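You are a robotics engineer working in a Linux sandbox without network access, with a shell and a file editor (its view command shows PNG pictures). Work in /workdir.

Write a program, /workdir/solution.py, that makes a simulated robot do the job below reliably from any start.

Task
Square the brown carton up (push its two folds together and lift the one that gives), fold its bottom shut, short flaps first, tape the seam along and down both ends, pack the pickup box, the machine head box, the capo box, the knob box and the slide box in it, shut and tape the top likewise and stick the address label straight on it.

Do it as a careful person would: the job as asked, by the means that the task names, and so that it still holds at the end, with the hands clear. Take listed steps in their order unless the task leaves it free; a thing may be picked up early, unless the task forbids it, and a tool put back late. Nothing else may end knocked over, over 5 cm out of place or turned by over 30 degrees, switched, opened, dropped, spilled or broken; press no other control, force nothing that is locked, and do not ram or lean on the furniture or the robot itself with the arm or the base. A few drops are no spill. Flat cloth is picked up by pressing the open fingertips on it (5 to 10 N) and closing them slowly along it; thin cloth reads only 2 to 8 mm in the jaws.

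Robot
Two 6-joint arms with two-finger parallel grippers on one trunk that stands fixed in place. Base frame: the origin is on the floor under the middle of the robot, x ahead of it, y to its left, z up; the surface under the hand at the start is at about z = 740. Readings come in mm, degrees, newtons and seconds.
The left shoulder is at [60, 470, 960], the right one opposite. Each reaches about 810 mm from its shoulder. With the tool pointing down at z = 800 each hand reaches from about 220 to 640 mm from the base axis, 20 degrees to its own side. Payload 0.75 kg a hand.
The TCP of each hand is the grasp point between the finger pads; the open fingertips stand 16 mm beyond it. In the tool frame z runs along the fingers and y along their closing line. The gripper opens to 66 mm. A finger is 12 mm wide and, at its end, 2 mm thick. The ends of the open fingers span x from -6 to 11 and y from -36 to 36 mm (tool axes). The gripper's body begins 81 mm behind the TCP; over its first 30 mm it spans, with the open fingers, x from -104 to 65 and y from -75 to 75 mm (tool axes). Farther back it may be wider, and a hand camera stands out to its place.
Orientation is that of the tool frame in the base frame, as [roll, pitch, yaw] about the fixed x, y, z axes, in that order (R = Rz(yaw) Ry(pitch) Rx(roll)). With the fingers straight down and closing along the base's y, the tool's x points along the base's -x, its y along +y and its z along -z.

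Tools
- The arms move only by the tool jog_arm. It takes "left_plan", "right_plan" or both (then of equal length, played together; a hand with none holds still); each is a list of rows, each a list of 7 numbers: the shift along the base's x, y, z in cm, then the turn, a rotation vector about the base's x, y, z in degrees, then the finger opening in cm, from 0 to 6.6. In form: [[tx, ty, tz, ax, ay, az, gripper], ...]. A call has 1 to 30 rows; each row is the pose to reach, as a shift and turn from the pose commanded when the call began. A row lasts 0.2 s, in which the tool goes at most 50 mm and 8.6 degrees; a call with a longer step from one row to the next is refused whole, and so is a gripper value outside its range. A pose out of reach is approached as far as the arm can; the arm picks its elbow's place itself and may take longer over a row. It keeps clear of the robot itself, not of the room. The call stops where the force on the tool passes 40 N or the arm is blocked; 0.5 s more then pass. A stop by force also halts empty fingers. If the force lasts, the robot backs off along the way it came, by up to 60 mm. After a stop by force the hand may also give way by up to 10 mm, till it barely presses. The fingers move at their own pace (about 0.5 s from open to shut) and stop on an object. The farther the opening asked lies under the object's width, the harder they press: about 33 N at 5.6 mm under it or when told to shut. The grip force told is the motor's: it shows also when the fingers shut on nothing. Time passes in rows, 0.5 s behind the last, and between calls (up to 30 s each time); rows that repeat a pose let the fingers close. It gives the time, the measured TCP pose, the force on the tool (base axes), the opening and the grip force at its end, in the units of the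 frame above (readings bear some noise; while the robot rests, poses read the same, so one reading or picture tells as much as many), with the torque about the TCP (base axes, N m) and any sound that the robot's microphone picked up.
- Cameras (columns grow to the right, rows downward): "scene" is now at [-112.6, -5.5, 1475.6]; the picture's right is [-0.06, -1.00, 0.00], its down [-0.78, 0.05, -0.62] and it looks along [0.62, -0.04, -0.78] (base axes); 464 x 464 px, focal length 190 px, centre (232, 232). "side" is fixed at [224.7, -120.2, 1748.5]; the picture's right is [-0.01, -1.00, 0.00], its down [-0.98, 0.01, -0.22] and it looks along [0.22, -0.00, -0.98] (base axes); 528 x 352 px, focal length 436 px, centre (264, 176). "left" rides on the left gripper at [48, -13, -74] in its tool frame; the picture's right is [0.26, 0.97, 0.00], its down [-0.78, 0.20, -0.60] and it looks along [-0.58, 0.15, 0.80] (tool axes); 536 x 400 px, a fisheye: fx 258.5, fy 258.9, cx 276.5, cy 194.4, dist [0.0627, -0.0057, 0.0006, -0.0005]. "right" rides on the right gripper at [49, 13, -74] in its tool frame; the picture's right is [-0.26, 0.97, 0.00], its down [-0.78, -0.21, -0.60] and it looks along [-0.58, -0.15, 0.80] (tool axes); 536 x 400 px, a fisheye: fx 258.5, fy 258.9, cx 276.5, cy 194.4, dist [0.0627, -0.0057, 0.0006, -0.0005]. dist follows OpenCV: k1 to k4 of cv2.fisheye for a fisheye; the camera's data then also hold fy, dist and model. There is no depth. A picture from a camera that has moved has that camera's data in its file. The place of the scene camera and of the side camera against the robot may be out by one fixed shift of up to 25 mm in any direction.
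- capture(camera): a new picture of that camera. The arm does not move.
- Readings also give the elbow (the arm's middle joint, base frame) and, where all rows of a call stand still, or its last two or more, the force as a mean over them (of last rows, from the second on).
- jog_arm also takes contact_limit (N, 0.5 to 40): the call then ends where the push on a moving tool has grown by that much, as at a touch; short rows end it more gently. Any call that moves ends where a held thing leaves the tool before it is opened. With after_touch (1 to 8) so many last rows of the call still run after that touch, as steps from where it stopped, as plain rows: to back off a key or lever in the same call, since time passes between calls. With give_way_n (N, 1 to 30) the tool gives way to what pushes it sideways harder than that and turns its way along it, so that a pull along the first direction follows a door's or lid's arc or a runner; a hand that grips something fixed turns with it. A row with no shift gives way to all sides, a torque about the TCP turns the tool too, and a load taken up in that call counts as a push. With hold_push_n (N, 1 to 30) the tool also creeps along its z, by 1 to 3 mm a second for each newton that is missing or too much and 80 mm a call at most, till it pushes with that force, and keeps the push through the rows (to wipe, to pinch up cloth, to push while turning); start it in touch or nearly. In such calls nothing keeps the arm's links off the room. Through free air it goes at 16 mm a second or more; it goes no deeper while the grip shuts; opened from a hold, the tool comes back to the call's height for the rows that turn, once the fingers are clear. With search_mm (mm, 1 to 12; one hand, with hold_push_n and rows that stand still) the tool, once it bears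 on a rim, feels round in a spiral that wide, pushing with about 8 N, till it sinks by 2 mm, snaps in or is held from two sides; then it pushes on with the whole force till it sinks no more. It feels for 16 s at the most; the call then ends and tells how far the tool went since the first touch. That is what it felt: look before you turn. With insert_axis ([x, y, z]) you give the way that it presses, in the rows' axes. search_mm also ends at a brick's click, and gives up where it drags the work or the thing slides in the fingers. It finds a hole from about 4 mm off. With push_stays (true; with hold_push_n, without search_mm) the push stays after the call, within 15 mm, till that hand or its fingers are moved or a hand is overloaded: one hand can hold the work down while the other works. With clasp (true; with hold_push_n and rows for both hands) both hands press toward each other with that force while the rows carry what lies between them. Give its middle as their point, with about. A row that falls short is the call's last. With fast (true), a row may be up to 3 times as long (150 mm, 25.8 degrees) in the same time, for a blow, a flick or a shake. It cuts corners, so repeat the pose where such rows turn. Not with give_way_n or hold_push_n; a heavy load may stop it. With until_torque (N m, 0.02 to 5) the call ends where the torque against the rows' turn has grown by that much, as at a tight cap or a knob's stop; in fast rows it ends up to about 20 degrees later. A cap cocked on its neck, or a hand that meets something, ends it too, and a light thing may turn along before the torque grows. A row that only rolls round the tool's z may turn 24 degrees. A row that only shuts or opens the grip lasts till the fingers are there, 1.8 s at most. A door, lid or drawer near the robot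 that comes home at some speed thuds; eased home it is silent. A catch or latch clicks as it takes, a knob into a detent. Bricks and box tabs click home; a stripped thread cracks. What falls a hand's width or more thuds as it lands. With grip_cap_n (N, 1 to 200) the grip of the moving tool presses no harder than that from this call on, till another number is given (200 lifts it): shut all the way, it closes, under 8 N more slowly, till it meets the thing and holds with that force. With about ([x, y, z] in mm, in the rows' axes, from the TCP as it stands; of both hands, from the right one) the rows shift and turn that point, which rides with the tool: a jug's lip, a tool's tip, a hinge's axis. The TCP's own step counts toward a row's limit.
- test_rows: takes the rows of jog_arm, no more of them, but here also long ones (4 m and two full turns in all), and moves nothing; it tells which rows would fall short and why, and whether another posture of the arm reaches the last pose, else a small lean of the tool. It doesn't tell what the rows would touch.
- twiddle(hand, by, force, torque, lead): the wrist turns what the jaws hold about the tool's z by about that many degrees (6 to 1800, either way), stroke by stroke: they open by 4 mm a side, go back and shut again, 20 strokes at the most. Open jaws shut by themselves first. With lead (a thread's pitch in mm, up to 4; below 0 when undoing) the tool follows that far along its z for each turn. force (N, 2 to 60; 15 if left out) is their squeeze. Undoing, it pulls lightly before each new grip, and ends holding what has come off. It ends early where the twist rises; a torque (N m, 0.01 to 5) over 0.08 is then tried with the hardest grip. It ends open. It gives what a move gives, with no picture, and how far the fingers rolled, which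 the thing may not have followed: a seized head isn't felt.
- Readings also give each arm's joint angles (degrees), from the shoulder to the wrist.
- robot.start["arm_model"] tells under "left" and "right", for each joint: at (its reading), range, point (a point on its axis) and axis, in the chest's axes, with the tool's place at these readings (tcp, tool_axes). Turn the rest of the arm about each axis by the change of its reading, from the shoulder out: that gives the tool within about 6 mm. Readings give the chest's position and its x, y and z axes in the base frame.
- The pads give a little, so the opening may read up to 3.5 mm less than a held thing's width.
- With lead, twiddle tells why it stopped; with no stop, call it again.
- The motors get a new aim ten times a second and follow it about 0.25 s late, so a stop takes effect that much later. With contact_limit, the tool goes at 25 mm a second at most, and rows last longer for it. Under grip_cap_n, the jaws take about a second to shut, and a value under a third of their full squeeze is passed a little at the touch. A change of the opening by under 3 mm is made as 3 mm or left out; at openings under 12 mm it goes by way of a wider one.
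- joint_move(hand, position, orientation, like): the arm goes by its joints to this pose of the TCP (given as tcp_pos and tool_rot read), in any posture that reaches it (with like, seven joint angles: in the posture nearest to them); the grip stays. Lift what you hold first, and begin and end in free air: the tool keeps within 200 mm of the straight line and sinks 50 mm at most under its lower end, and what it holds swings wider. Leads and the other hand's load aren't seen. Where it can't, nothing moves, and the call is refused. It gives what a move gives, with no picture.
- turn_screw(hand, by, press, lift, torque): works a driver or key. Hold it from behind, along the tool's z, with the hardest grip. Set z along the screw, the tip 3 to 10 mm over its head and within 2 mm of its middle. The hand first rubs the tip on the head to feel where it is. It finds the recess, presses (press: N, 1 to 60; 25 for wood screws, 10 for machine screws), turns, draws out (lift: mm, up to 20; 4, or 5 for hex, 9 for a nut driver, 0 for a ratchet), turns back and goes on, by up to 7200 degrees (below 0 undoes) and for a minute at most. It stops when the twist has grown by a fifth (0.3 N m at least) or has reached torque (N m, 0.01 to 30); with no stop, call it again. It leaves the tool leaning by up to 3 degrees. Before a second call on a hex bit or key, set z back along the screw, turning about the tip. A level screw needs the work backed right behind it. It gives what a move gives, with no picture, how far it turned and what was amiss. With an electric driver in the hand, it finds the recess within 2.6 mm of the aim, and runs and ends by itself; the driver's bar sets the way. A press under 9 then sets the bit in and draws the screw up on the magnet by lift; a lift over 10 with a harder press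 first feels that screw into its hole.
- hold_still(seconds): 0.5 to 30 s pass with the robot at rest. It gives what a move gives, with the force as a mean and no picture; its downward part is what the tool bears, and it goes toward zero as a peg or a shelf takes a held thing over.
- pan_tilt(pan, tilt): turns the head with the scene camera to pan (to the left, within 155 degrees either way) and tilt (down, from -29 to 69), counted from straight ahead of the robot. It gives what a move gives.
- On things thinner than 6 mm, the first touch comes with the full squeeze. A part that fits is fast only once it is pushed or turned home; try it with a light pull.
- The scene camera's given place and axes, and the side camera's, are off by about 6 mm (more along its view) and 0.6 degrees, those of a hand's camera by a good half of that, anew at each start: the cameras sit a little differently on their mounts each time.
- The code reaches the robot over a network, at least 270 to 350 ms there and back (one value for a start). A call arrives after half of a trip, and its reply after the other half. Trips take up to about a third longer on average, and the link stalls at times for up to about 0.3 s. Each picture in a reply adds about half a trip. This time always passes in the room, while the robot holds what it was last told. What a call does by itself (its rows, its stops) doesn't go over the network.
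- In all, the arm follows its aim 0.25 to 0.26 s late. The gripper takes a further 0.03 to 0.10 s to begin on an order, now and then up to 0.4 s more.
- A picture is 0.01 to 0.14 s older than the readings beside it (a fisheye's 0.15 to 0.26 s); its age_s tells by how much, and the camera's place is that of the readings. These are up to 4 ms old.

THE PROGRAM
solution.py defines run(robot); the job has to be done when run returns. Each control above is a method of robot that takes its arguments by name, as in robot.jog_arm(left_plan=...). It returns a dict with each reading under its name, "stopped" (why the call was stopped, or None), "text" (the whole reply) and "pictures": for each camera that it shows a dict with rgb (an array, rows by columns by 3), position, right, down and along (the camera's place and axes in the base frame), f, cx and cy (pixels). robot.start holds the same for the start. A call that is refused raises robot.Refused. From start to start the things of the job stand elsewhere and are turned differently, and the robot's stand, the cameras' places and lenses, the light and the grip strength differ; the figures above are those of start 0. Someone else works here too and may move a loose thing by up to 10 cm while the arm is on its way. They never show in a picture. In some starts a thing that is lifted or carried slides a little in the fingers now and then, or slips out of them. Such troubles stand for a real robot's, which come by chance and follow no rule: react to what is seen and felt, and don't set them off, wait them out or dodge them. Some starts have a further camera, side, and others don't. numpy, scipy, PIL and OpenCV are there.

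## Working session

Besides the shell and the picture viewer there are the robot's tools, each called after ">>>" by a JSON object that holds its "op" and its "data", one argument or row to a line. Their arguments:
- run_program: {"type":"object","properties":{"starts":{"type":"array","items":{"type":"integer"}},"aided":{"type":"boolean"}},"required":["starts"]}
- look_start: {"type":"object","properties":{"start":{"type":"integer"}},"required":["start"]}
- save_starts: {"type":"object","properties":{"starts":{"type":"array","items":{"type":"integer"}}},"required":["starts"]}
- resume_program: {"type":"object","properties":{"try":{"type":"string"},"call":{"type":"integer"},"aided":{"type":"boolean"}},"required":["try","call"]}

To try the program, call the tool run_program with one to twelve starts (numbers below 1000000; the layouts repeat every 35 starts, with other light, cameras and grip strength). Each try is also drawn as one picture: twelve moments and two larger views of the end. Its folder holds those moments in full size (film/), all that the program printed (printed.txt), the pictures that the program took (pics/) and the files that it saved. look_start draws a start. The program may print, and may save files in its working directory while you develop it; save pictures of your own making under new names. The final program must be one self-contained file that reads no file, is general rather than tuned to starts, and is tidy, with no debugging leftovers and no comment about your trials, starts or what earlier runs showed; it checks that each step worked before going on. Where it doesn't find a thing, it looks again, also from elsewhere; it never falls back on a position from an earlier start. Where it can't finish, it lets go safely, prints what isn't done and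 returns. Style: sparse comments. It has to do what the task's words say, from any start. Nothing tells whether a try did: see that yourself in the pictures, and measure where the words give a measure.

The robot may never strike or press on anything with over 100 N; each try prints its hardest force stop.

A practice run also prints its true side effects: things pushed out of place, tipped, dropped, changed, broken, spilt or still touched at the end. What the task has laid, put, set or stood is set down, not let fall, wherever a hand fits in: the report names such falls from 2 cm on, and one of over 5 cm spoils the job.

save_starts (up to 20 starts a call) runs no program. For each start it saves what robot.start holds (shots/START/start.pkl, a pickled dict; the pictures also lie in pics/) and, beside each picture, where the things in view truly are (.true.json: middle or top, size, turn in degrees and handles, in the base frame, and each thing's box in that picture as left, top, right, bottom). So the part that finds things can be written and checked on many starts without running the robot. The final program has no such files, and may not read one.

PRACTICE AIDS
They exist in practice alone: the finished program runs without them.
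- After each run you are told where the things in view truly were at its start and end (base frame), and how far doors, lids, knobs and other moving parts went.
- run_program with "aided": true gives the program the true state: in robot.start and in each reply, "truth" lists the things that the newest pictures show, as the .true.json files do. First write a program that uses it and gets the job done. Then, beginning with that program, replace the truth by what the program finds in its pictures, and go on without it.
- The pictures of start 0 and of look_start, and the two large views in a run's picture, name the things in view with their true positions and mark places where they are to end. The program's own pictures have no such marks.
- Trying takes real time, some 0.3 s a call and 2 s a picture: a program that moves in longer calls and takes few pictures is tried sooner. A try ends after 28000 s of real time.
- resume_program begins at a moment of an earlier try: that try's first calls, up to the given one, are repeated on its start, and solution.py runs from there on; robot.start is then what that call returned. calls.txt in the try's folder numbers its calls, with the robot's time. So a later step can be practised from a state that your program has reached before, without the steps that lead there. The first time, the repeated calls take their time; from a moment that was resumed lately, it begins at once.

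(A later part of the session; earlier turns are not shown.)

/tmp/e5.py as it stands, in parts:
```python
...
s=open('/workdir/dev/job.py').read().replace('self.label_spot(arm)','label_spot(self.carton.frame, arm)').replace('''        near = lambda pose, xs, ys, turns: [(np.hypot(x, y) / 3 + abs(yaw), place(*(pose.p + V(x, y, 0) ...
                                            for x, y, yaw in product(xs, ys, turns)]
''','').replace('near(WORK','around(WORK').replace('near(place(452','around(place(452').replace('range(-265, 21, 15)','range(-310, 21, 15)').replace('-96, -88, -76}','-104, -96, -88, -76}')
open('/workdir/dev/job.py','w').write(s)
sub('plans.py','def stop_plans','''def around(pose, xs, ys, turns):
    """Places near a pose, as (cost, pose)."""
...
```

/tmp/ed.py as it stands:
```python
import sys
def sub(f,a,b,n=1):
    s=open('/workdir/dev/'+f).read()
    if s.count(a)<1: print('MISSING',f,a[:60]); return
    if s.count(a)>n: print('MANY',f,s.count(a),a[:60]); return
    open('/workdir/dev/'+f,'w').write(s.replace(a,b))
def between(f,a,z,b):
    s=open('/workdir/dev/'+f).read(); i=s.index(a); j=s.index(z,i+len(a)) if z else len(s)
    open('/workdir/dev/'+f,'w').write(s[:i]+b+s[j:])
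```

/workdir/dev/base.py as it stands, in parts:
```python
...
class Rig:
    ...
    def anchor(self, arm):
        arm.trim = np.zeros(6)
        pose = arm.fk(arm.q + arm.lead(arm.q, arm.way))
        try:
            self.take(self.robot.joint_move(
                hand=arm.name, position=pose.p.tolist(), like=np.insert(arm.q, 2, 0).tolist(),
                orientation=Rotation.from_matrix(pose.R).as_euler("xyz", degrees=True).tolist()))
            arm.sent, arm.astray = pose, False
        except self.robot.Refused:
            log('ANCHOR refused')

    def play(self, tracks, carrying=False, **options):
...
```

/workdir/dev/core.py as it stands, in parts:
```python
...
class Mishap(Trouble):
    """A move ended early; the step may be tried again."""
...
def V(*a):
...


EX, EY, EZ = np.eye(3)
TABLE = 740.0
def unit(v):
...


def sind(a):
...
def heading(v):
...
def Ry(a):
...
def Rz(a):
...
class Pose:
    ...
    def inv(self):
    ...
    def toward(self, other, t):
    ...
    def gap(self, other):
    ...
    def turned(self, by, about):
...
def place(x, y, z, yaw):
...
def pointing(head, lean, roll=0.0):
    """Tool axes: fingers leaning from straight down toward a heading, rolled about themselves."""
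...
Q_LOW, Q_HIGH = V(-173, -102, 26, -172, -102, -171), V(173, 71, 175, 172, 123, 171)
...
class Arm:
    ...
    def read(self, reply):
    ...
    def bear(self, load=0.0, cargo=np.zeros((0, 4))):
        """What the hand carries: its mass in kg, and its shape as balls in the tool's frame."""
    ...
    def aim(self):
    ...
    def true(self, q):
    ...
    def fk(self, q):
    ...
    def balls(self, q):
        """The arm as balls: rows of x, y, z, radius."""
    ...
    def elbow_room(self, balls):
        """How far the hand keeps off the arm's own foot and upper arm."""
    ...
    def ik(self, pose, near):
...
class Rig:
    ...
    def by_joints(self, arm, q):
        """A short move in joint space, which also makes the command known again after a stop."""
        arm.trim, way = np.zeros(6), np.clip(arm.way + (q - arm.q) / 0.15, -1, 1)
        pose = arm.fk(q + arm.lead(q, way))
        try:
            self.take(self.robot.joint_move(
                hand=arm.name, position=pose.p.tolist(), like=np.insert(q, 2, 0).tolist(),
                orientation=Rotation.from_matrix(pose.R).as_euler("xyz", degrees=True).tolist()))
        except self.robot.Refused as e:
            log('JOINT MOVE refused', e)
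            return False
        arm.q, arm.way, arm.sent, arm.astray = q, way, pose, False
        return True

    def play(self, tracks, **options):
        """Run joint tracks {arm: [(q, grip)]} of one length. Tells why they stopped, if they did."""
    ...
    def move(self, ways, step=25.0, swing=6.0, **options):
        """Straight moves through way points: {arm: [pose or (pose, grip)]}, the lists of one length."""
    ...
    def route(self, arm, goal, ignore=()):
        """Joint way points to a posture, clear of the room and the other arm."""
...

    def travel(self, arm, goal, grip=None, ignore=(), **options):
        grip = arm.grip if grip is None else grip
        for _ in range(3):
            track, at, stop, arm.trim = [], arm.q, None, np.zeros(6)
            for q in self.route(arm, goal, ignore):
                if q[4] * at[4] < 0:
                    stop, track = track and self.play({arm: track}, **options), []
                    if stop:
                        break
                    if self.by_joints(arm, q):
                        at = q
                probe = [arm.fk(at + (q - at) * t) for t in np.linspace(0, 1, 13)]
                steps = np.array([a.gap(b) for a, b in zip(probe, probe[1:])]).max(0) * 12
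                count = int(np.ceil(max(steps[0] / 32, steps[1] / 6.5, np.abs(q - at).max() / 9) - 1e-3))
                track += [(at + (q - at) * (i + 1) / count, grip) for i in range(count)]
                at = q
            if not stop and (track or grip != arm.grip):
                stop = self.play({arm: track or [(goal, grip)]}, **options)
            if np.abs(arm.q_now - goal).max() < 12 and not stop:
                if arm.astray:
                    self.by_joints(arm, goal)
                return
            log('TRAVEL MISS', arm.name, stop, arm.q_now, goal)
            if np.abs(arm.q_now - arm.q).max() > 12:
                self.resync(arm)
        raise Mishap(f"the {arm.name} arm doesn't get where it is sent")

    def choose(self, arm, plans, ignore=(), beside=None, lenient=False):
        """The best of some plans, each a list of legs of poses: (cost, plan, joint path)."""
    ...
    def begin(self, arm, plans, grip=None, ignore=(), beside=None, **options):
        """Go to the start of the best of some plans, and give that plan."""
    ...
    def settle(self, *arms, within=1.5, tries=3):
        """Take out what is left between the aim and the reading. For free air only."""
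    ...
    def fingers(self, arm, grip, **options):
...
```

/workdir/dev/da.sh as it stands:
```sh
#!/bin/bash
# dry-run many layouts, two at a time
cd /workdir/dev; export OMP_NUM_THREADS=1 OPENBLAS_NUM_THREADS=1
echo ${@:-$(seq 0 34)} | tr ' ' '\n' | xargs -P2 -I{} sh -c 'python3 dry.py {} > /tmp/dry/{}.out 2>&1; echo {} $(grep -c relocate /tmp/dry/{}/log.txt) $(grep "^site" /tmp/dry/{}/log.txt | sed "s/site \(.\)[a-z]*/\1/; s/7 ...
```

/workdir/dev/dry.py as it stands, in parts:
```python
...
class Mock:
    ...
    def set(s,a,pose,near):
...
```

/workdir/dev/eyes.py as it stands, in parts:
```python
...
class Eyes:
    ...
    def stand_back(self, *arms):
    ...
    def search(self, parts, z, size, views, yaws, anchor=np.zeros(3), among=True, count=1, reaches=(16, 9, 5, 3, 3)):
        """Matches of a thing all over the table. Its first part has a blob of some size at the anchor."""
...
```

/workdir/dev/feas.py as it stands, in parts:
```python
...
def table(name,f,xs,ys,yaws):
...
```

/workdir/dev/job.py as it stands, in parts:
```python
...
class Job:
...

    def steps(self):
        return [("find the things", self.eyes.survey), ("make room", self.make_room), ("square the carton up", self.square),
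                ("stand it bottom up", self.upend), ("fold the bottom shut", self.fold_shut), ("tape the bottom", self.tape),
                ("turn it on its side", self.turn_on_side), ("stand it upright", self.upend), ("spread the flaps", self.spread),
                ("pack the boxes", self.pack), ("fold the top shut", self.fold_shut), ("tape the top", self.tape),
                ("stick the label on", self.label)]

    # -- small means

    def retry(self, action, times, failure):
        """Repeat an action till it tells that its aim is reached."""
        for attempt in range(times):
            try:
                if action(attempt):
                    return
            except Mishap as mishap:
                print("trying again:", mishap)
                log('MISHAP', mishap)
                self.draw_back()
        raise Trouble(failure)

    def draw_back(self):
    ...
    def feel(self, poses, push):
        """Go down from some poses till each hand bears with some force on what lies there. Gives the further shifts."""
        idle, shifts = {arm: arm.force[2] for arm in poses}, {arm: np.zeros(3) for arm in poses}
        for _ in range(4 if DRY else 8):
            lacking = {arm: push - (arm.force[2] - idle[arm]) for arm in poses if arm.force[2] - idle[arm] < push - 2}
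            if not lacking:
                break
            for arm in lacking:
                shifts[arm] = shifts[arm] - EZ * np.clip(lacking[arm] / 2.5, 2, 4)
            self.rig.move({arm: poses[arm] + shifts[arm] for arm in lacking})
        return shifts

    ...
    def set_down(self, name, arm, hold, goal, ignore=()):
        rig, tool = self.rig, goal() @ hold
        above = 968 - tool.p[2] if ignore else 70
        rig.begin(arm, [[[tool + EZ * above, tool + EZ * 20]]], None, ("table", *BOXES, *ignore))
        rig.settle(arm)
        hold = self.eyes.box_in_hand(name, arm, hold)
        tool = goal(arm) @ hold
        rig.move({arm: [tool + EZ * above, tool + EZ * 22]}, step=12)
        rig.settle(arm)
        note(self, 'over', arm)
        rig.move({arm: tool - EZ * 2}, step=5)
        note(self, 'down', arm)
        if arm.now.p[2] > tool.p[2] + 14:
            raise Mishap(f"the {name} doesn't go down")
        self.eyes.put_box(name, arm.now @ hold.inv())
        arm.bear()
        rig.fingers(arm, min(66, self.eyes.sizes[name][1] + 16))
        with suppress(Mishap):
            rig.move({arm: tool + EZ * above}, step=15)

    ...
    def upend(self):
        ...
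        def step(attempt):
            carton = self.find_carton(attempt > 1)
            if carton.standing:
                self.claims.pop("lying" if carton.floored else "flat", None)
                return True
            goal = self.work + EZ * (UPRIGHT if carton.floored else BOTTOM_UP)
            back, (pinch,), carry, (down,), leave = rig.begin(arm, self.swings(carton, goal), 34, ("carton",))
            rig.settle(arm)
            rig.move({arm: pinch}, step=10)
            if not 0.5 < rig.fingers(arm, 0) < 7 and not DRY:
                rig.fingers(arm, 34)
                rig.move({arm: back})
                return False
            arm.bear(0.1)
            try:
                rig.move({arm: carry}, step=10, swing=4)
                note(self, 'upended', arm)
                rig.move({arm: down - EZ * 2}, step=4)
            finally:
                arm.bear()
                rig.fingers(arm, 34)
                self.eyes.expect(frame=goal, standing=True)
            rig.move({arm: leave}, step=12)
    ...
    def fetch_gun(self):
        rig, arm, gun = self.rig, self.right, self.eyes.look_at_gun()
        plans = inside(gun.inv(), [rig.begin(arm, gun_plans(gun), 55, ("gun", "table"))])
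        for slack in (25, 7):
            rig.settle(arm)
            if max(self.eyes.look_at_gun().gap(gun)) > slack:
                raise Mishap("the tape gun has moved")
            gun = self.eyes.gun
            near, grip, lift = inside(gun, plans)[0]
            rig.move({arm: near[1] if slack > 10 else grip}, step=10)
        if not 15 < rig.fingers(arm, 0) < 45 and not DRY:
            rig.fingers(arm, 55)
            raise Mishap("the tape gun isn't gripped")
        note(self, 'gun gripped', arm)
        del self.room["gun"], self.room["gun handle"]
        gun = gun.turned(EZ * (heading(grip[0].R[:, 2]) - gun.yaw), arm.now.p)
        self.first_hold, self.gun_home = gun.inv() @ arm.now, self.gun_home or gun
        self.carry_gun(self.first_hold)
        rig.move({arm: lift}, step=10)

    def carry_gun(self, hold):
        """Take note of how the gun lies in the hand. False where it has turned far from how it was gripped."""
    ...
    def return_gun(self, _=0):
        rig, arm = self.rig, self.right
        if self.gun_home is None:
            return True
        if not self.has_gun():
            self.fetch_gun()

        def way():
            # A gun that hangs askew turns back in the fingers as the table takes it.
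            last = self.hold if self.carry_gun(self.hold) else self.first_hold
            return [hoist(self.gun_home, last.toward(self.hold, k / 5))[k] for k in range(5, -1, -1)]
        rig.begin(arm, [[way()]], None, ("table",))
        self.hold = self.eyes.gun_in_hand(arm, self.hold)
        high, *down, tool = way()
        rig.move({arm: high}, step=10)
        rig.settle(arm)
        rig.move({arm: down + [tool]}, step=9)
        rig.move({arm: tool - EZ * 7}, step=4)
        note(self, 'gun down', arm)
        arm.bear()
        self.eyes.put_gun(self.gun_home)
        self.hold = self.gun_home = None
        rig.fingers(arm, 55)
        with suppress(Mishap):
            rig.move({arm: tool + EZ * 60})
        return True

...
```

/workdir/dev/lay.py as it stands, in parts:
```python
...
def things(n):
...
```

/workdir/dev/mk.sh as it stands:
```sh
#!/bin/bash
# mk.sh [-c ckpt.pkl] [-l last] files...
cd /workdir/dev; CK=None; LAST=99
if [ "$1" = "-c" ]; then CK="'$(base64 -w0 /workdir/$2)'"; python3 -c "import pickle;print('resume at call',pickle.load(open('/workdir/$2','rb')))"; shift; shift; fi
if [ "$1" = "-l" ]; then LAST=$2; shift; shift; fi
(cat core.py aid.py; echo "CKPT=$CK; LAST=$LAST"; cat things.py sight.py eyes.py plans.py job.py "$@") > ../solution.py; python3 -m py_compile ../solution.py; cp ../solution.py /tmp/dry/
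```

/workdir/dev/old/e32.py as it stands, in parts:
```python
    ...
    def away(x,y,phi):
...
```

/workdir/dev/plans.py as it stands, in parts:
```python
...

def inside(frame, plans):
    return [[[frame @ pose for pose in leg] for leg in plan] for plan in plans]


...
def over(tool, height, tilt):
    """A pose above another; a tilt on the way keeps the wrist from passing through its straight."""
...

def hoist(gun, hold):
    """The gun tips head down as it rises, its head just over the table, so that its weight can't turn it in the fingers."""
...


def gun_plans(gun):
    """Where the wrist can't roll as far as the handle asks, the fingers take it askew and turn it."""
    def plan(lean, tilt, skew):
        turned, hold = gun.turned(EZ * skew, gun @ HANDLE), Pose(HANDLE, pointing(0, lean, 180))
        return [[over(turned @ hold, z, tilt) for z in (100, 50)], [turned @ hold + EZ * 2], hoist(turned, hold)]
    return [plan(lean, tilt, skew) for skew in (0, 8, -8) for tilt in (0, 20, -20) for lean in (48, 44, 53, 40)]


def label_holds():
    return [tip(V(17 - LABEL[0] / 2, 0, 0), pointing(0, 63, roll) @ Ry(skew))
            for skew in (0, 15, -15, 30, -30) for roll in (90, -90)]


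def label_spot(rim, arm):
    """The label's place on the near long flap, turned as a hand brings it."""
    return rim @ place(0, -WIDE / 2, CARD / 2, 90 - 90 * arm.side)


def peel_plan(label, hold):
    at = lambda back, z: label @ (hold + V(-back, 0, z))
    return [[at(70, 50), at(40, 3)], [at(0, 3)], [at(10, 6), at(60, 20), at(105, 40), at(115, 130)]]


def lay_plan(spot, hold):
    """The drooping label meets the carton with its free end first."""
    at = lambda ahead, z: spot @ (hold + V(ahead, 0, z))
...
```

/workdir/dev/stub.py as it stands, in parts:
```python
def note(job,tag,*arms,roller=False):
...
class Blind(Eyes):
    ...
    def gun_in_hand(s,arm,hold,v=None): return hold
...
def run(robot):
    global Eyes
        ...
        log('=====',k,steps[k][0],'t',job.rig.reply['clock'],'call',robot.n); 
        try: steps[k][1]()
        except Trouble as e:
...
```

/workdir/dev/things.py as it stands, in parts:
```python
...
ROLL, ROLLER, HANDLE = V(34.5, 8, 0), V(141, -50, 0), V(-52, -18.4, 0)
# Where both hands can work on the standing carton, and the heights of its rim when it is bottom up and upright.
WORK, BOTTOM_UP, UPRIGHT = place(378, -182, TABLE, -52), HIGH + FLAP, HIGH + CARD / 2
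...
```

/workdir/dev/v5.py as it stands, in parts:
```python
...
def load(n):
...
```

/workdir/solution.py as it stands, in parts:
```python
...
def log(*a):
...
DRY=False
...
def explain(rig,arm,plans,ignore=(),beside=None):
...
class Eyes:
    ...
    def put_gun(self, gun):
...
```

```bash
cd /workdir/dev; cat > /tmp/e.py <<'E'
exec(open('/tmp/ed.py').read())
between('plans.py','def hoist(','def label_holds(','''def gun_plans(gun):
    """Where the wrist can't roll as far as the handle asks, the fingers take it askew and turn it."""
    def plan(lean, tilt, skew):
        tool = gun @ Pose(HANDLE, pointing(skew, lean, 180))
        return [[over(tool, 100, tilt), over(tool, 50, tilt)], [tool + EZ * 2]]
    return [plan(lean, tilt, skew) for skew in (0, 8, -8) for tilt in (0, 20, -20) for lean in (48, 44, 53, 40)]


def hoist(arm, q, hold):
    """Joint way points on which the gun tips head down as it rises from the table.
    Its head stays just over the table meanwhile, so that its weight can't turn it in the fingers."""
    low, way = arm.true(q), []
    ahead = unit(low.R[:, 2] * V(1, 1, 0))
    tops = (arm.ik(low.turned(np.cross(EZ, ahead) * pitch, low.p) + EZ * 195 * sind(pitch) - ahead * back, q)
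            for pitch in (62, 45, 25) for back in (0, 60))
    top = next((top for top in tops if top is not None), q)
    for share, height in ((0, 5), (0.2, 6), (0.4, 7), (0.6, 7), (0.8, 7), (1, 7), (1, 60)):
        at = q + (top - q) * share
        for _ in range(3):
            at[1] += ((arm.true(at) @ hold.inv() @ GUN_FEET)[:, 2].min() - TABLE - height) / 9.5
        way.append(at)
    return way


''')
sub('things.py','# Where both hands can work','GUN_FEET = np.array([(152, -50, -29), (88, 8, -29), (34, 61, -29), (34, -45, -29), (-154, -18, -16)], float)\n# Where both hands can work')
between('core.py','    def travel(','            if np.abs(arm.q_now - goal).max() < 12','''    def pass_through(self, arm, way, grip, pace=1.0, **options):
        """Go by joint way points. Tells why the arm stopped, if it did."""
        track, at, arm.trim = [], arm.q, np.zeros(6)
        for q in way:
            if q[4] * at[4] < 0:
                stop, track = track and self.play({arm: track}, **options), []
                if stop:
                    return stop
                if self.by_joints(arm, q):
                    at = q
            probe = [arm.fk(at + (q - at) * t) for t in np.linspace(0, 1, 13)]
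            steps = np.array([a.gap(b) for a, b in zip(probe, probe[1:])]).max(0) * 12
            count = int(np.ceil(max(steps[0] / 32, steps[1] / 6.5, np.abs(q - at).max() / 9) / pace - 1e-3))
            track += [(at + (q - at) * (i + 1) / count, grip) for i in range(count)]
            at = q
        return self.play({arm: track or [(at, grip)]}, **options) if track or grip != arm.grip else None

    def travel(self, arm, goal, grip=None, ignore=(), **options):
        grip = arm.grip if grip is None else grip
        for _ in range(3):
            stop = self.pass_through(arm, self.route(arm, goal, ignore), grip, **options)
''')
sub('job.py','near, grip, lift = inside(gun, plans)[0]','near, grip = inside(gun, plans)[0]')
sub('job.py','''        rig.move({arm: lift}, step=10)
''','''        rig.pass_through(arm, hoist(arm, arm.q, self.hold), 0, 0.4)
        note(self, 'hoisted', arm)
''')
between('job.py','\n        def way():\n','        arm.bear()\n        self.eyes.put_gun(self.gun_home)','''        path = rig.choose(arm, gun_plans(self.gun_home), ("table",), lenient=True)[2] or [arm.q]
        rig.travel(arm, hoist(arm, path[-1], self.hold)[-1])
        # A gun that hangs askew turns back in the fingers as the table takes it.
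        tool = self.gun_home @ (self.hold if self.carry_gun(self.eyes.gun_in_hand(arm, self.hold)) else self.first_hold)
        low = arm.ik(tool, path[-1])
        stop = rig.pass_through(arm, hoist(arm, path[-1] if low is None else low, self.hold)[::-1], 0, 0.4)
        if stop:
            raise Mishap(stop)
        rig.move({arm: arm.aim + EZ * (tool.p[2] - 3 - arm.aim.p[2])}, step=5)
        note(self, 'gun down', arm)
''')
E
python3 /tmp/e.py; ./mk.sh stub.py; cat > /tmp/t.py <<'E'
import pickle,runpy,os,numpy as np
os.chdir('/tmp/dry'); G=runpy.run_path('/tmp/dry/solution.py')['run'].__globals__; globals().update(G)
guns=pickle.load(open('/workdir/dev/guns.pkl','rb'))
class Rb: start=pickle.load(open('/workdir/shots/0/start.pkl','rb'))
rig=Rig(Rb); dice=np.random.default_rng(0); arm=rig.right
for n in range(35):
    g=guns[n]; gun=place(*g[0],g[1]); P=gun_plans(gun); out=[]
    c,plan,path=rig.choose(arm,P,('table',),lenient=True)
    gun=gun.turned(EZ * (heading(plan[1][0].R[:, 2]) - gun.yaw), plan[1][0].p); hold=gun.inv()@plan[1][0]
    W=hoist(arm,path[-1],hold); S=[arm.true(a+(b-a)*t)@hold.inv() for a,b in zip(W,W[1:]) for t in (0,.5)]
    print(n,np.round(g[0][:2]),round(g[1]),round(c),np.round(W[0][3:]),np.round(W[-2][3:]),'low',round(min((s@GUN_FEET)[:,2].min()-740 for s in S)),'pitch',round(np.degrees(np.arcsin(-S[-1].R[2,0]))),'roll',round(max(abs(np.degrees(np.arcsin(s.R[2,1]))) for s in S)),'slack',round(min(min((q-Q_LOW).min(),(Q_HIGH-q).min()) for q in W)),'elbow',round(min(arm.elbow_room(arm.balls(q)) for q in W)))
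E
python3 /tmp/t.py
```

```text
0 [ 465. -669.] -4 2 [125.  36.  19.] [ -6.  87. 156.] low -7 pitch 59 roll 32 slack 15 elbow 125
1 [ 540. -580.] -3 2 [154.  39.   8.] [ -2.  86. 168.] low -11 pitch 59 roll 41 slack 3 elbow 131
2 [ 420. -468.] 6 10 [147.  49.  -1.] [ -4.  80. 165.] low -11 pitch 59 roll 49 slack 6 elbow 29
3 [ 514. -664.] 26 1 [75. 47. 48.] [-11.  90. 130.] low 1 pitch 60 roll 11 slack 32 elbow 233
4 [ 491. -607.] 14 1 [105.  39.  28.] [ -8.  87. 147.] low -3 pitch 60 roll 24 slack 24 elbow 150
5 [ 491. -689.] 11 1 [92. 40. 39.] [ -9.  90. 141.] low -1 pitch 60 roll 18 slack 30 elbow 191
6 [ 627. -691.] 1 1 [96. 25. 58.] [ -7. 105. 152.] low -2 pitch 60 roll 18 slack 15 elbow 240
7 [ 516. -680.] -14 2 [150.  37.  11.] [ -2.  88. 167.] low -11 pitch 59 roll 39 slack 4 elbow 141
8 [ 579. -464.] -1 5 [155.  20.  15.] [ -0.  66. 170.] low -6 pitch 42 roll 31 slack 1 elbow 161
9 [ 496. -655.] 0 2 [121.  35.  24.] [ -6.  90. 155.] low -6 pitch 59 roll 30 slack 16 elbow 146
10 [ 522. -755.] 21 1 [66. 51. 59.] [-11. 100. 125.] low 2 pitch 61 roll 8 slack 17 elbow 270
11 [ 527. -546.] 21 1 [106.  37.  31.] [ -7.  89. 148.] low -4 pitch 60 roll 24 slack 23 elbow 163
12 [ 465. -519.] -3 4 [151.  52.   1.] [ -2.  78. 166.] low -11 pitch 59 roll 47 slack 5 elbow 60
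13 [ 491. -591.] -9 4 [154.  23.  13.] [ -4.  91. 171.] low -12 pitch 59 roll 45 slack 0 elbow 110
14 [ 485. -514.] 32 1 [97. 42. 28.] [ -9.  84. 142.] low -2 pitch 60 roll 21 slack 29 elbow 145
15 [ 507. -621.] 10 1 [109.  37.  29.] [ -7.  89. 150.] low -4 pitch 60 roll 25 slack 21 elbow 159
16 [ 424. -674.] -4 3 [118.  34.  21.] [ -8.  88. 155.] low -6 pitch 59 roll 32 slack 16 elbow 108
17 [ 485. -690.] 11 1 [91. 40. 38.] [ -9.  89. 141.] low -1 pitch 60 roll 18 slack 30 elbow 189
18 [ 465. -570.] -9 4 [150.  50.   2.] [ -2.  79. 166.] low -10 pitch 59 roll 45 slack 5 elbow 68
19 [ 586. -551.] 6 2 [141.  34.  18.] [ -3.  92. 163.] low -9 pitch 60 roll 34 slack 8 elbow 172
20 [ 578. -502.] 6 2 [152.  35.  11.] [ -2.  90. 168.] low -11 pitch 59 roll 39 slack 3 elbow 154
21 [ 451. -508.] 11 2 [141.  52.   1.] [ -3.  77. 161.] low -9 pitch 59 roll 42 slack 10 elbow 60
22 [ 542. -555.] -3 3 [157.  31.  10.] [ -2.  92. 171.] low -13 pitch 59 roll 44 slack 0 elbow 133
23 [ 454. -550.] -7 4 [151.  52.   0.] [ -2.  78. 166.] low -11 pitch 59 roll 47 slack 5 elbow 55
24 [ 432. -492.] 33 1 [101.  44.  17.] [171. -79. -36.] low -5 pitch 59 roll 32 slack 1 elbow 100
25 [ 440. -594.] 6 2 [123.  41.  12.] [ -6.  83. 155.] low -6 pitch 59 roll 33 slack 16 elbow 89
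26 [ 447. -743.] 12 1 [79. 46. 43.] [-10.  88. 133.] low 1 pitch 60 roll 13 slack 34 elbow 210
27 [ 462. -554.] 10 3 [127.  40.  12.] [ -6.  83. 157.] low -7 pitch 59 roll 35 slack 14 elbow 92
28 [ 489. -588.] 12 1 [115.  38.  23.] [ -7.  86. 152.] low -5 pitch 59 roll 28 slack 19 elbow 132
29 [ 442. -618.] 9 1 [110.  41.  19.] [ -8.  83. 149.] low -4 pitch 59 roll 27 slack 22 elbow 112
30 [ 534. -600.] 9 1 [115.  34.  29.] [ -6.  92. 154.] low -5 pitch 60 roll 27 slack 17 elbow 165
31 [ 438. -669.] 6 1 [103.  41.  25.] [ -8.  84. 145.] low -3 pitch 60 roll 23 slack 26 elbow 136
32 [ 520. -576.] -6 3 [156.  26.  11.] [ -3.  89. 171.] low -12 pitch 59 roll 44 slack 0 elbow 123
33 [ 480. -444.] 15 2 [152.  49.   3.] [ -2.  79. 167.] low -11 pitch 59 roll 46 slack 4 elbow 73
34 [ 409. -616.] 11 3 [87. 37. 31.] [-14.  85. 143.] low -2 pitch 59 roll 21 slack 28 elbow 115
```

```bash
cd /workdir/dev; cat > /tmp/e.py <<'E'
exec(open('/tmp/ed.py').read())
between('plans.py','def gun_plans(','def label_holds(','''def hoist(gun, swing):
    """The gun tips head down as it rises, its head just over the table, so that its weight can't turn it in the fingers.
    A swing about the head keeps the wrist from passing through its straight."""
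    head = V(152, -50, -29)
    return [gun @ Pose(head + V(-back, 0, z), Rz(swing * min(1, pitch / 22)) @ Ry(pitch)) @ Pose(-head)
            for pitch, back, z in ((0, 0, 4), (10, 0, 5), (22, 12, 5), (40, 40, 5), (60, 90, 5), (62, 110, 55))]


def gun_plans(gun):
    """Where the wrist can't roll as far as the handle asks, the fingers take it askew and turn it."""
    def plan(lean, tilt, skew, swing):
        turned, hold = gun.turned(EZ * skew, gun @ HANDLE), Pose(HANDLE, pointing(0, lean, 180))
        return [[over(turned @ hold, z, tilt) for z in (100, 50)], [turned @ hold + EZ * 2], [pose @ hold for pose in hoist(turned, swing)]]
    return [plan(lean, tilt, skew, swing) for skew in (0, 8) for lean in (48, 44, 53) for tilt in (0, 20, -20) for swing in SWINGS]


''')
sub('things.py','GUN_FEET = np.array([(152, -50, -29), (88, 8, -29), (34, 61, -29), (34, -45, -29), (-154, -18, -16)], float)\n','')
sub('plans.py','def inside(frame, plans):','SWINGS = (0, 12, 24, 36)\n\n\ndef inside(frame, plans):')
sub('core.py','def pass_through(self, arm, way, grip, pace=1.0, **options):','def pass_through(self, arm, way, grip, **options):')
sub('core.py',' / 9) / pace - 1e-3',' / 9) - 1e-3')
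sub('job.py','near, grip = inside(gun, plans)[0]','near, grip, lift = inside(gun, plans)[0]')
sub('job.py','rig.pass_through(arm, hoist(arm, arm.q, self.hold), 0, 0.4)','rig.move({arm: lift}, step=10, swing=4)')
between('job.py','        path = rig.choose(arm, gun_plans(self.gun_home)','        note(self, \'gun down\'','''
        def plans():
            # A gun that hangs askew turns back in the fingers as the table takes it.
            last = self.hold if self.carry_gun(self.hold) else self.first_hold
            return [[[pose @ self.hold.toward(last, k / 5) for k, pose in enumerate(hoist(self.gun_home, swing)[::-1])]] for swing in SWINGS]
        rig.begin(arm, plans(), None, ("table",))
        self.hold = self.eyes.gun_in_hand(arm, self.hold)
        down, = rig.begin(arm, plans(), None, ("table",))
        rig.settle(arm)
        rig.move({arm: down[1:]}, step=10, swing=4)
        rig.move({arm: down[-1] - EZ * 7}, step=4)
''')
sub('job.py','rig.move({arm: tool + EZ * 60})','rig.move({arm: arm.aim + EZ * 63})')
E
python3 /tmp/e.py; ./mk.sh stub.py; cat > /tmp/t.py <<'E'
import pickle,runpy,os,numpy as np,time
os.chdir('/tmp/dry'); G=runpy.run_path('/tmp/dry/solution.py')['run'].__globals__; globals().update(G)
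guns=pickle.load(open('/workdir/dev/guns.pkl','rb'))
class Rb: start=pickle.load(open('/workdir/shots/0/start.pkl','rb'))
rig=Rig(Rb); dice=np.random.default_rng(0)
for n in range(35):
    g=guns[n]; gun=place(*g[0],g[1]); P=gun_plans(gun); out=[]; t=time.time()
    for k in range(3):
        rig.right.offset=dice.normal(size=6)*V(.8,.8,.8,2.5,2.5,2.5)*(k>0)
        c,plan,path=rig.choose(rig.right,P,('table',),lenient=True); out.append((round(c) if plan else 'inf',plan and [i for i,p in enumerate(P) if p is plan][0]))
    print(n,np.round(g[0][:2]),round(g[1]),out,path and round(np.abs(np.array(path)[:,4]).min()), '' if plan else explain(rig,rig.right,P,('table',)),round(time.time()-t))
E
python3 /tmp/t.py
```

```text
0 [ 465. -669.] -4 [(9, 3), (9, 3), (9, 3)] 31  1
1 [ 540. -580.] -3 [(15, 27), (15, 27), (14, 27)] 23  1
2 [ 420. -468.] 6 [(17, 39), (17, 39), (17, 39)] 28  1
3 [ 514. -664.] 26 [(2, 2), (2, 2), (2, 2)] 47  0
4 [ 491. -607.] 14 [(6, 3), (6, 3), (6, 3)] 39  1
5 [ 491. -689.] 11 [(4, 3), (4, 3), (4, 3)] 42  0
6 [ 627. -691.] 1 [('inf', None), ('inf', None), ('inf', None)] None follow15/21far follow14/22far follow14/21far follow14/20far follow13/24far follow13/22far follow13/21far follow13/21 follow13/20far follow13/20 follow12/24far follow12/22far follow11/24 follow11/22 2
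7 [ 516. -680.] -14 [(14, 27), (14, 27), (14, 27)] 23  1
8 [ 579. -464.] -1 [(25, 47), (26, 47), (32, 47)] 19  0
9 [ 496. -655.] 0 [(9, 3), (9, 3), (9, 3)] 34  1
10 [ 522. -755.] 21 [(18, 60), (20, 60), (18, 60)] 61  1
11 [ 527. -546.] 21 [(7, 3), (7, 3), (7, 3)] 36  1
12 [ 465. -519.] -3 [(16, 39), (15, 39), (16, 39)] 21  1
13 [ 491. -591.] -9 [(15, 39), (16, 63), (15, 39)] 23  1
14 [ 485. -514.] 32 [(4, 3), (4, 3), (4, 3)] 45  0
15 [ 507. -621.] 10 [(7, 3), (7, 3), (7, 3)] 37  1
16 [ 424. -674.] -4 [(9, 3), (9, 3), (9, 3)] 33  1
17 [ 485. -690.] 11 [(4, 3), (4, 3), (4, 3)] 43  0
18 [ 465. -570.] -9 [(16, 63), (16, 63), (16, 63)] 33  1
19 [ 586. -551.] 6 [(14, 27), (14, 27), (14, 27)] 21  1
20 [ 578. -502.] 6 [(15, 27), (15, 27), (15, 39)] 20  1
21 [ 451. -508.] 11 [(10, 3), (10, 3), (10, 3)] 27  1
22 [ 542. -555.] -3 [(16, 39), (15, 27), (15, 27)] 24  1
23 [ 454. -550.] -7 [(15, 39), (16, 63), (16, 63)] 27  1
24 [ 432. -492.] 33 [(4, 3), (4, 3), (4, 3)] 41  0
25 [ 440. -594.] 6 [(8, 3), (8, 3), (8, 3)] 36  1
26 [ 447. -743.] 12 [(2, 2), (2, 2), (2, 2)] 47  0
27 [ 462. -554.] 10 [(8, 3), (8, 3), (8, 3)] 36  1
28 [ 489. -588.] 12 [(7, 3), (7, 3), (7, 3)] 33  1
29 [ 442. -618.] 9 [(6, 3), (6, 3), (6, 3)] 41  0
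30 [ 534. -600.] 9 [(9, 3), (9, 3), (9, 3)] 31  1
31 [ 438. -669.] 6 [(5, 3), (5, 3), (5, 3)] 42  0
32 [ 520. -576.] -6 [(16, 39), (16, 39), (16, 39)] 21  1
33 [ 480. -444.] 15 [(12, 27), (12, 27), (12, 27)] 29  1
34 [ 409. -616.] 11 [(10, 39), (10, 39), (10, 39)] 45  1
```

```bash
cd /workdir/dev; cat > /tmp/e.py <<'E'
exec(open('/tmp/ed.py').read())
sub('plans.py','SWINGS = (0, 12, 24, 36)\n\n\n','')
between('plans.py','def hoist(','def label_holds(','''def hoists(gun):
    """The gun tips head down as it rises, its head just over the table, so that its weight can't turn it in the fingers.
    A swing about the head keeps the wrist from passing through its straight."""
    head = V(152, -50, -29)
    return [[gun @ Pose(head + V(-back * draw, 0, z), Rz(swing * min(1, pitch / 22)) @ Ry(pitch)) @ Pose(-head)
             for pitch, back, z in ((0, 0, 4), (10, 0, 5), (22, 12, 5), (40, 40, 5), (60, 90, 5), (62, 110, 55))]
            for swing, draw in ((12, 1), (24, 1), (36, 1), (0, 2.2), (24, 2.2))]


def gun_plans(gun):
    """Where the wrist can't roll as far as the handle asks, the fingers take it askew and turn it."""
    def plans(lean, tilt, skew):
        turned, hold = gun.turned(EZ * skew, gun @ HANDLE), Pose(HANDLE, pointing(0, lean, 180))
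        return [[[over(turned @ hold, z, tilt) for z in (100, 50)], [turned @ hold + EZ * 2], [pose @ hold for pose in way]]
                for way in hoists(turned)]
    return sum((plans(lean, tilt, skew) for skew in (0, 8) for lean in (48, 44, 53) for tilt in (0, 20, -20)), [])


''')
sub('job.py','''enumerate(hoist(self.gun_home, swing)[::-1])]] for swing in SWINGS]''','''enumerate(way[::-1])]] for way in hoists(self.gun_home)]''')
E
python3 /tmp/e.py; ./mk.sh stub.py; python3 /tmp/t.py | awk '{printf "%s | ", $0; if(NR%2==0) print ""}' | cut -c1-200; ./da.sh 22 6 8 13
```

```text
0 [ 465. -669.] -4 [(9, 2), (9, 2), (9, 2)] 31  1 | 1 [ 540. -580.] -3 [(15, 32), (15, 32), (15, 32)] 23  1 | 
2 [ 420. -468.] 6 [(18, 47), (18, 47), (18, 47)] 28  1 | 3 [ 514. -664.] 26 [(1, 1), (1, 1), (2, 1)] 47  0 | 
4 [ 491. -607.] 14 [(6, 2), (6, 2), (6, 2)] 39  1 | 5 [ 491. -689.] 11 [(4, 2), (4, 2), (4, 2)] 42  0 | 
6 [ 627. -691.] 1 [(12, 4), (12, 4), (13, 4)] 26  1 | 7 [ 516. -680.] -14 [(15, 32), (15, 32), (15, 32)] 23  1 | 
8 [ 579. -464.] -1 [(26, 57), (27, 57), (33, 57)] 19  1 | 9 [ 496. -655.] 0 [(9, 2), (9, 2), (9, 2)] 34  1 | 
10 [ 522. -755.] 21 [(2, 3), (2, 3), (2, 3)] 53  0 | 11 [ 527. -546.] 21 [(7, 2), (7, 2), (7, 2)] 36  1 | 
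12 [ 465. -519.] -3 [(16, 47), (16, 47), (16, 47)] 21  1 | 13 [ 491. -591.] -9 [(16, 47), (17, 47), (16, 47)] 23  1 | 
14 [ 485. -514.] 32 [(4, 2), (4, 2), (4, 2)] 45  0 | 15 [ 507. -621.] 10 [(7, 2), (7, 2), (7, 2)] 37  1 | 
16 [ 424. -674.] -4 [(9, 2), (9, 2), (9, 2)] 33  1 | 17 [ 485. -690.] 11 [(4, 2), (4, 2), (4, 2)] 43  0 | 
18 [ 465. -570.] -9 [(16, 47), (16, 47), (16, 47)] 26  1 | 19 [ 586. -551.] 6 [(14, 32), (14, 32), (14, 32)] 21  1 | 
20 [ 578. -502.] 6 [(16, 32), (15, 32), (16, 32)] 19  1 | 21 [ 451. -508.] 11 [(10, 2), (10, 2), (10, 2)] 27  1 | 
22 [ 542. -555.] -3 [(17, 47), (16, 32), (16, 32)] 24  1 | 23 [ 454. -550.] -7 [(16, 47), (17, 47), (17, 47)] 19  1 | 
24 [ 432. -492.] 33 [(4, 2), (4, 2), (4, 2)] 41  0 | 25 [ 440. -594.] 6 [(7, 2), (7, 2), (7, 2)] 36  1 | 
26 [ 447. -743.] 12 [(2, 1), (2, 1), (2, 1)] 47  0 | 27 [ 462. -554.] 10 [(8, 2), (8, 2), (8, 2)] 36  1 | 
28 [ 489. -588.] 12 [(7, 2), (7, 2), (7, 2)] 33  1 | 29 [ 442. -618.] 9 [(6, 2), (6, 2), (6, 2)] 41  0 | 
30 [ 534. -600.] 9 [(9, 2), (9, 2), (9, 2)] 31  1 | 31 [ 438. -669.] 6 [(5, 2), (5, 2), (5, 2)] 42  0 | 
32 [ 520. -576.] -6 [(16, 47), (16, 47), (16, 47)] 21  1 | 33 [ 480. -444.] 15 [(12, 2), (12, 2), (12, 2)] 22  1 | 
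34 [ 409. -616.] 11 [(11, 47), (11, 47), (11, 47)] 45  1 | 
6 11 s 15 [ 378 -182 ] -52 142 l 12 [ 452 -170 ] -66 90 f 32 [ 450 -205 ] -88 38 dry ok, clock 1369
22 8 s 17 [ 378 -182 ] -52 182 l 16 [ 452 -170 ] -66 167 f 34 [ 370 -160 ] -104 52 dry ok, clock 1302
8 8 s 15 [ 378 -182 ] -52 144 l 11 [ 452 -170 ] -66 134 f 24 [ 410 -100 ] -104 32 dry ok, clock 1279
13 10 s 16 [ 378 -182 ] -52 180 l 10 [ 452 -170 ] -66 133 f 29 [ 410 -130 ] -96 53 dry ok, clock 1345
```

```bash
cd /workdir/dev; cat > main.py <<'E'


def run(robot):
    job = Job(robot)
    steps = job.steps()
    for k, (_, step) in enumerate(steps):
        try:
            job.do(step)
        except Exception as trouble:
            print(f"Stopped: {trouble}. Not done: {', '.join(name for name, _ in steps[k:])}.")
            job.let_go()
            return
    print("The carton is packed, taped and labelled.")
E
cat > /tmp/e.py <<'E'
exec(open('/tmp/ed.py').read())
sub('job.py','''    # -- small means
''','''    def do(self, step):
        self.retry(lambda _: step() or True, 3, "a move keeps failing")

    def let_go(self):
        """Set down what the hands hold, and take them away."""
        failures = (Trouble, self.rig.robot.Refused)
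        with suppress(*failures):
            self.retry(self.return_gun, 2, "the tape gun isn't put back")
        for arm in self.rig.arms:
            with suppress(*failures):
                if arm.load:
                    self.rig.move({arm: arm.aim - EZ * (arm.aim.p[2] - TABLE - 15)}, step=5, contact_limit=10)
            arm.bear()
            self.rig.fingers(arm, max(30, min(66, arm.width + 20)))
        with suppress(*failures):
            self.draw_back()
            self.eyes.stand_back()

    # -- small means
''')
sub('stub.py','try: steps[k][1]()','try: job.do(steps[k][1])')
sub('job.py','''            except Mishap as mishap:
                log('CARRY', mishap, arm.width)
''','''            except Mishap as mishap:
                print("trying again:", mishap)
                log('CARRY', mishap, arm.width)
''')
sub('core.py','''        except self.robot.Refused as e:
            log('JOINT MOVE refused', e)
''','''        except self.robot.Refused:
            log('JOINT MOVE refused')
''')
E
python3 /tmp/e.py
cat > tidy.py <<'E'
# builds the final program
import re,ast,sys
s=''.join(open('/workdir/dev/'+f).read() for f in 'head.py core.py things.py sight.py eyes.py plans.py job.py main.py'.split())
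s=re.sub(r'^ *(log|note|check)\(.*\n','',s,flags=re.M); s=re.sub(r'^ *if DRY:.*\n','',s,flags=re.M)
s=s.replace(' and not DRY','').replace(' or DRY','').replace('4 if DRY else ','')
open('/workdir/solution.py','w').write(s)
t=ast.parse(s); assert not re.search(r'\b(DRY|HELD|log|note|explain|truth)\(|DRY',s)
names=[n.id for n in ast.walk(t) if isinstance(n,ast.Name) and isinstance(n.ctx,ast.Load)]+[n.attr for n in ast.walk(t) if isinstance(n,ast.Attribute) and isinstance(n.ctx,ast.Load)]
print('unused defs',[n.name for n in ast.walk(t) if isinstance(n,(ast.FunctionDef,ast.ClassDef)) and n.name not in names and not n.name.startswith('__')])
print('unused attrs',{n.attr for n in ast.walk(t) if isinstance(n,ast.Attribute) and isinstance(n.ctx,ast.Store)}-set(names))
for f in [t]+[n for n in ast.walk(t) if isinstance(n,ast.FunctionDef)]:
    L={n.id for n in ast.walk(f) if isinstance(n,ast.Name) and isinstance(n.ctx,ast.Load)}
    S={n.id for n in ast.walk(f) if isinstance(n,ast.Name) and isinstance(n.ctx,ast.Store)}|{n.name for n in ast.walk(f) if isinstance(n,ast.ExceptHandler) and n.name}|{a.arg for a in getattr(getattr(f,'args',None),'args',[])}
    if S-L-{'_','self'}: print('unused in',getattr(f,'name','module'),S-L-{'_','self'})
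print(len(s.split('\n')),'lines, longest',max(map(len,s.split('\n'))))
E
cat > head.py <<'E'
"""Squares a flat carton up, tapes its bottom, packs five small boxes in it, tapes its top and sticks a label on.

Lengths are in mm and angles in degrees. Things are found by fitting their shapes to outlines in all cameras at once,
and each move is chosen among several plans by how well the arm can follow it clear of the room."""
E
python3 tidy.py; ./mk.sh stub.py; ./da.sh 0 2
```

```text
unused defs ['run']
unused attrs set()
unused in begin {'cost'}
unused in tape_way {'k'}
unused in goal {'hold'}
2309 lines, longest 148
2 9 s 15 [ 378 -182 ] -52 82 l 18 [ 452 -170 ] -66 72 f 29 [390 -10 ] -104 80 dry ok, clock 1318
0 10 s 16 [ 378 -182 ] -52 127 l 16 [ 452 -170 ] -66 66 f 41 [ 390 -205 ] -96 55 dry ok, clock 1345
```

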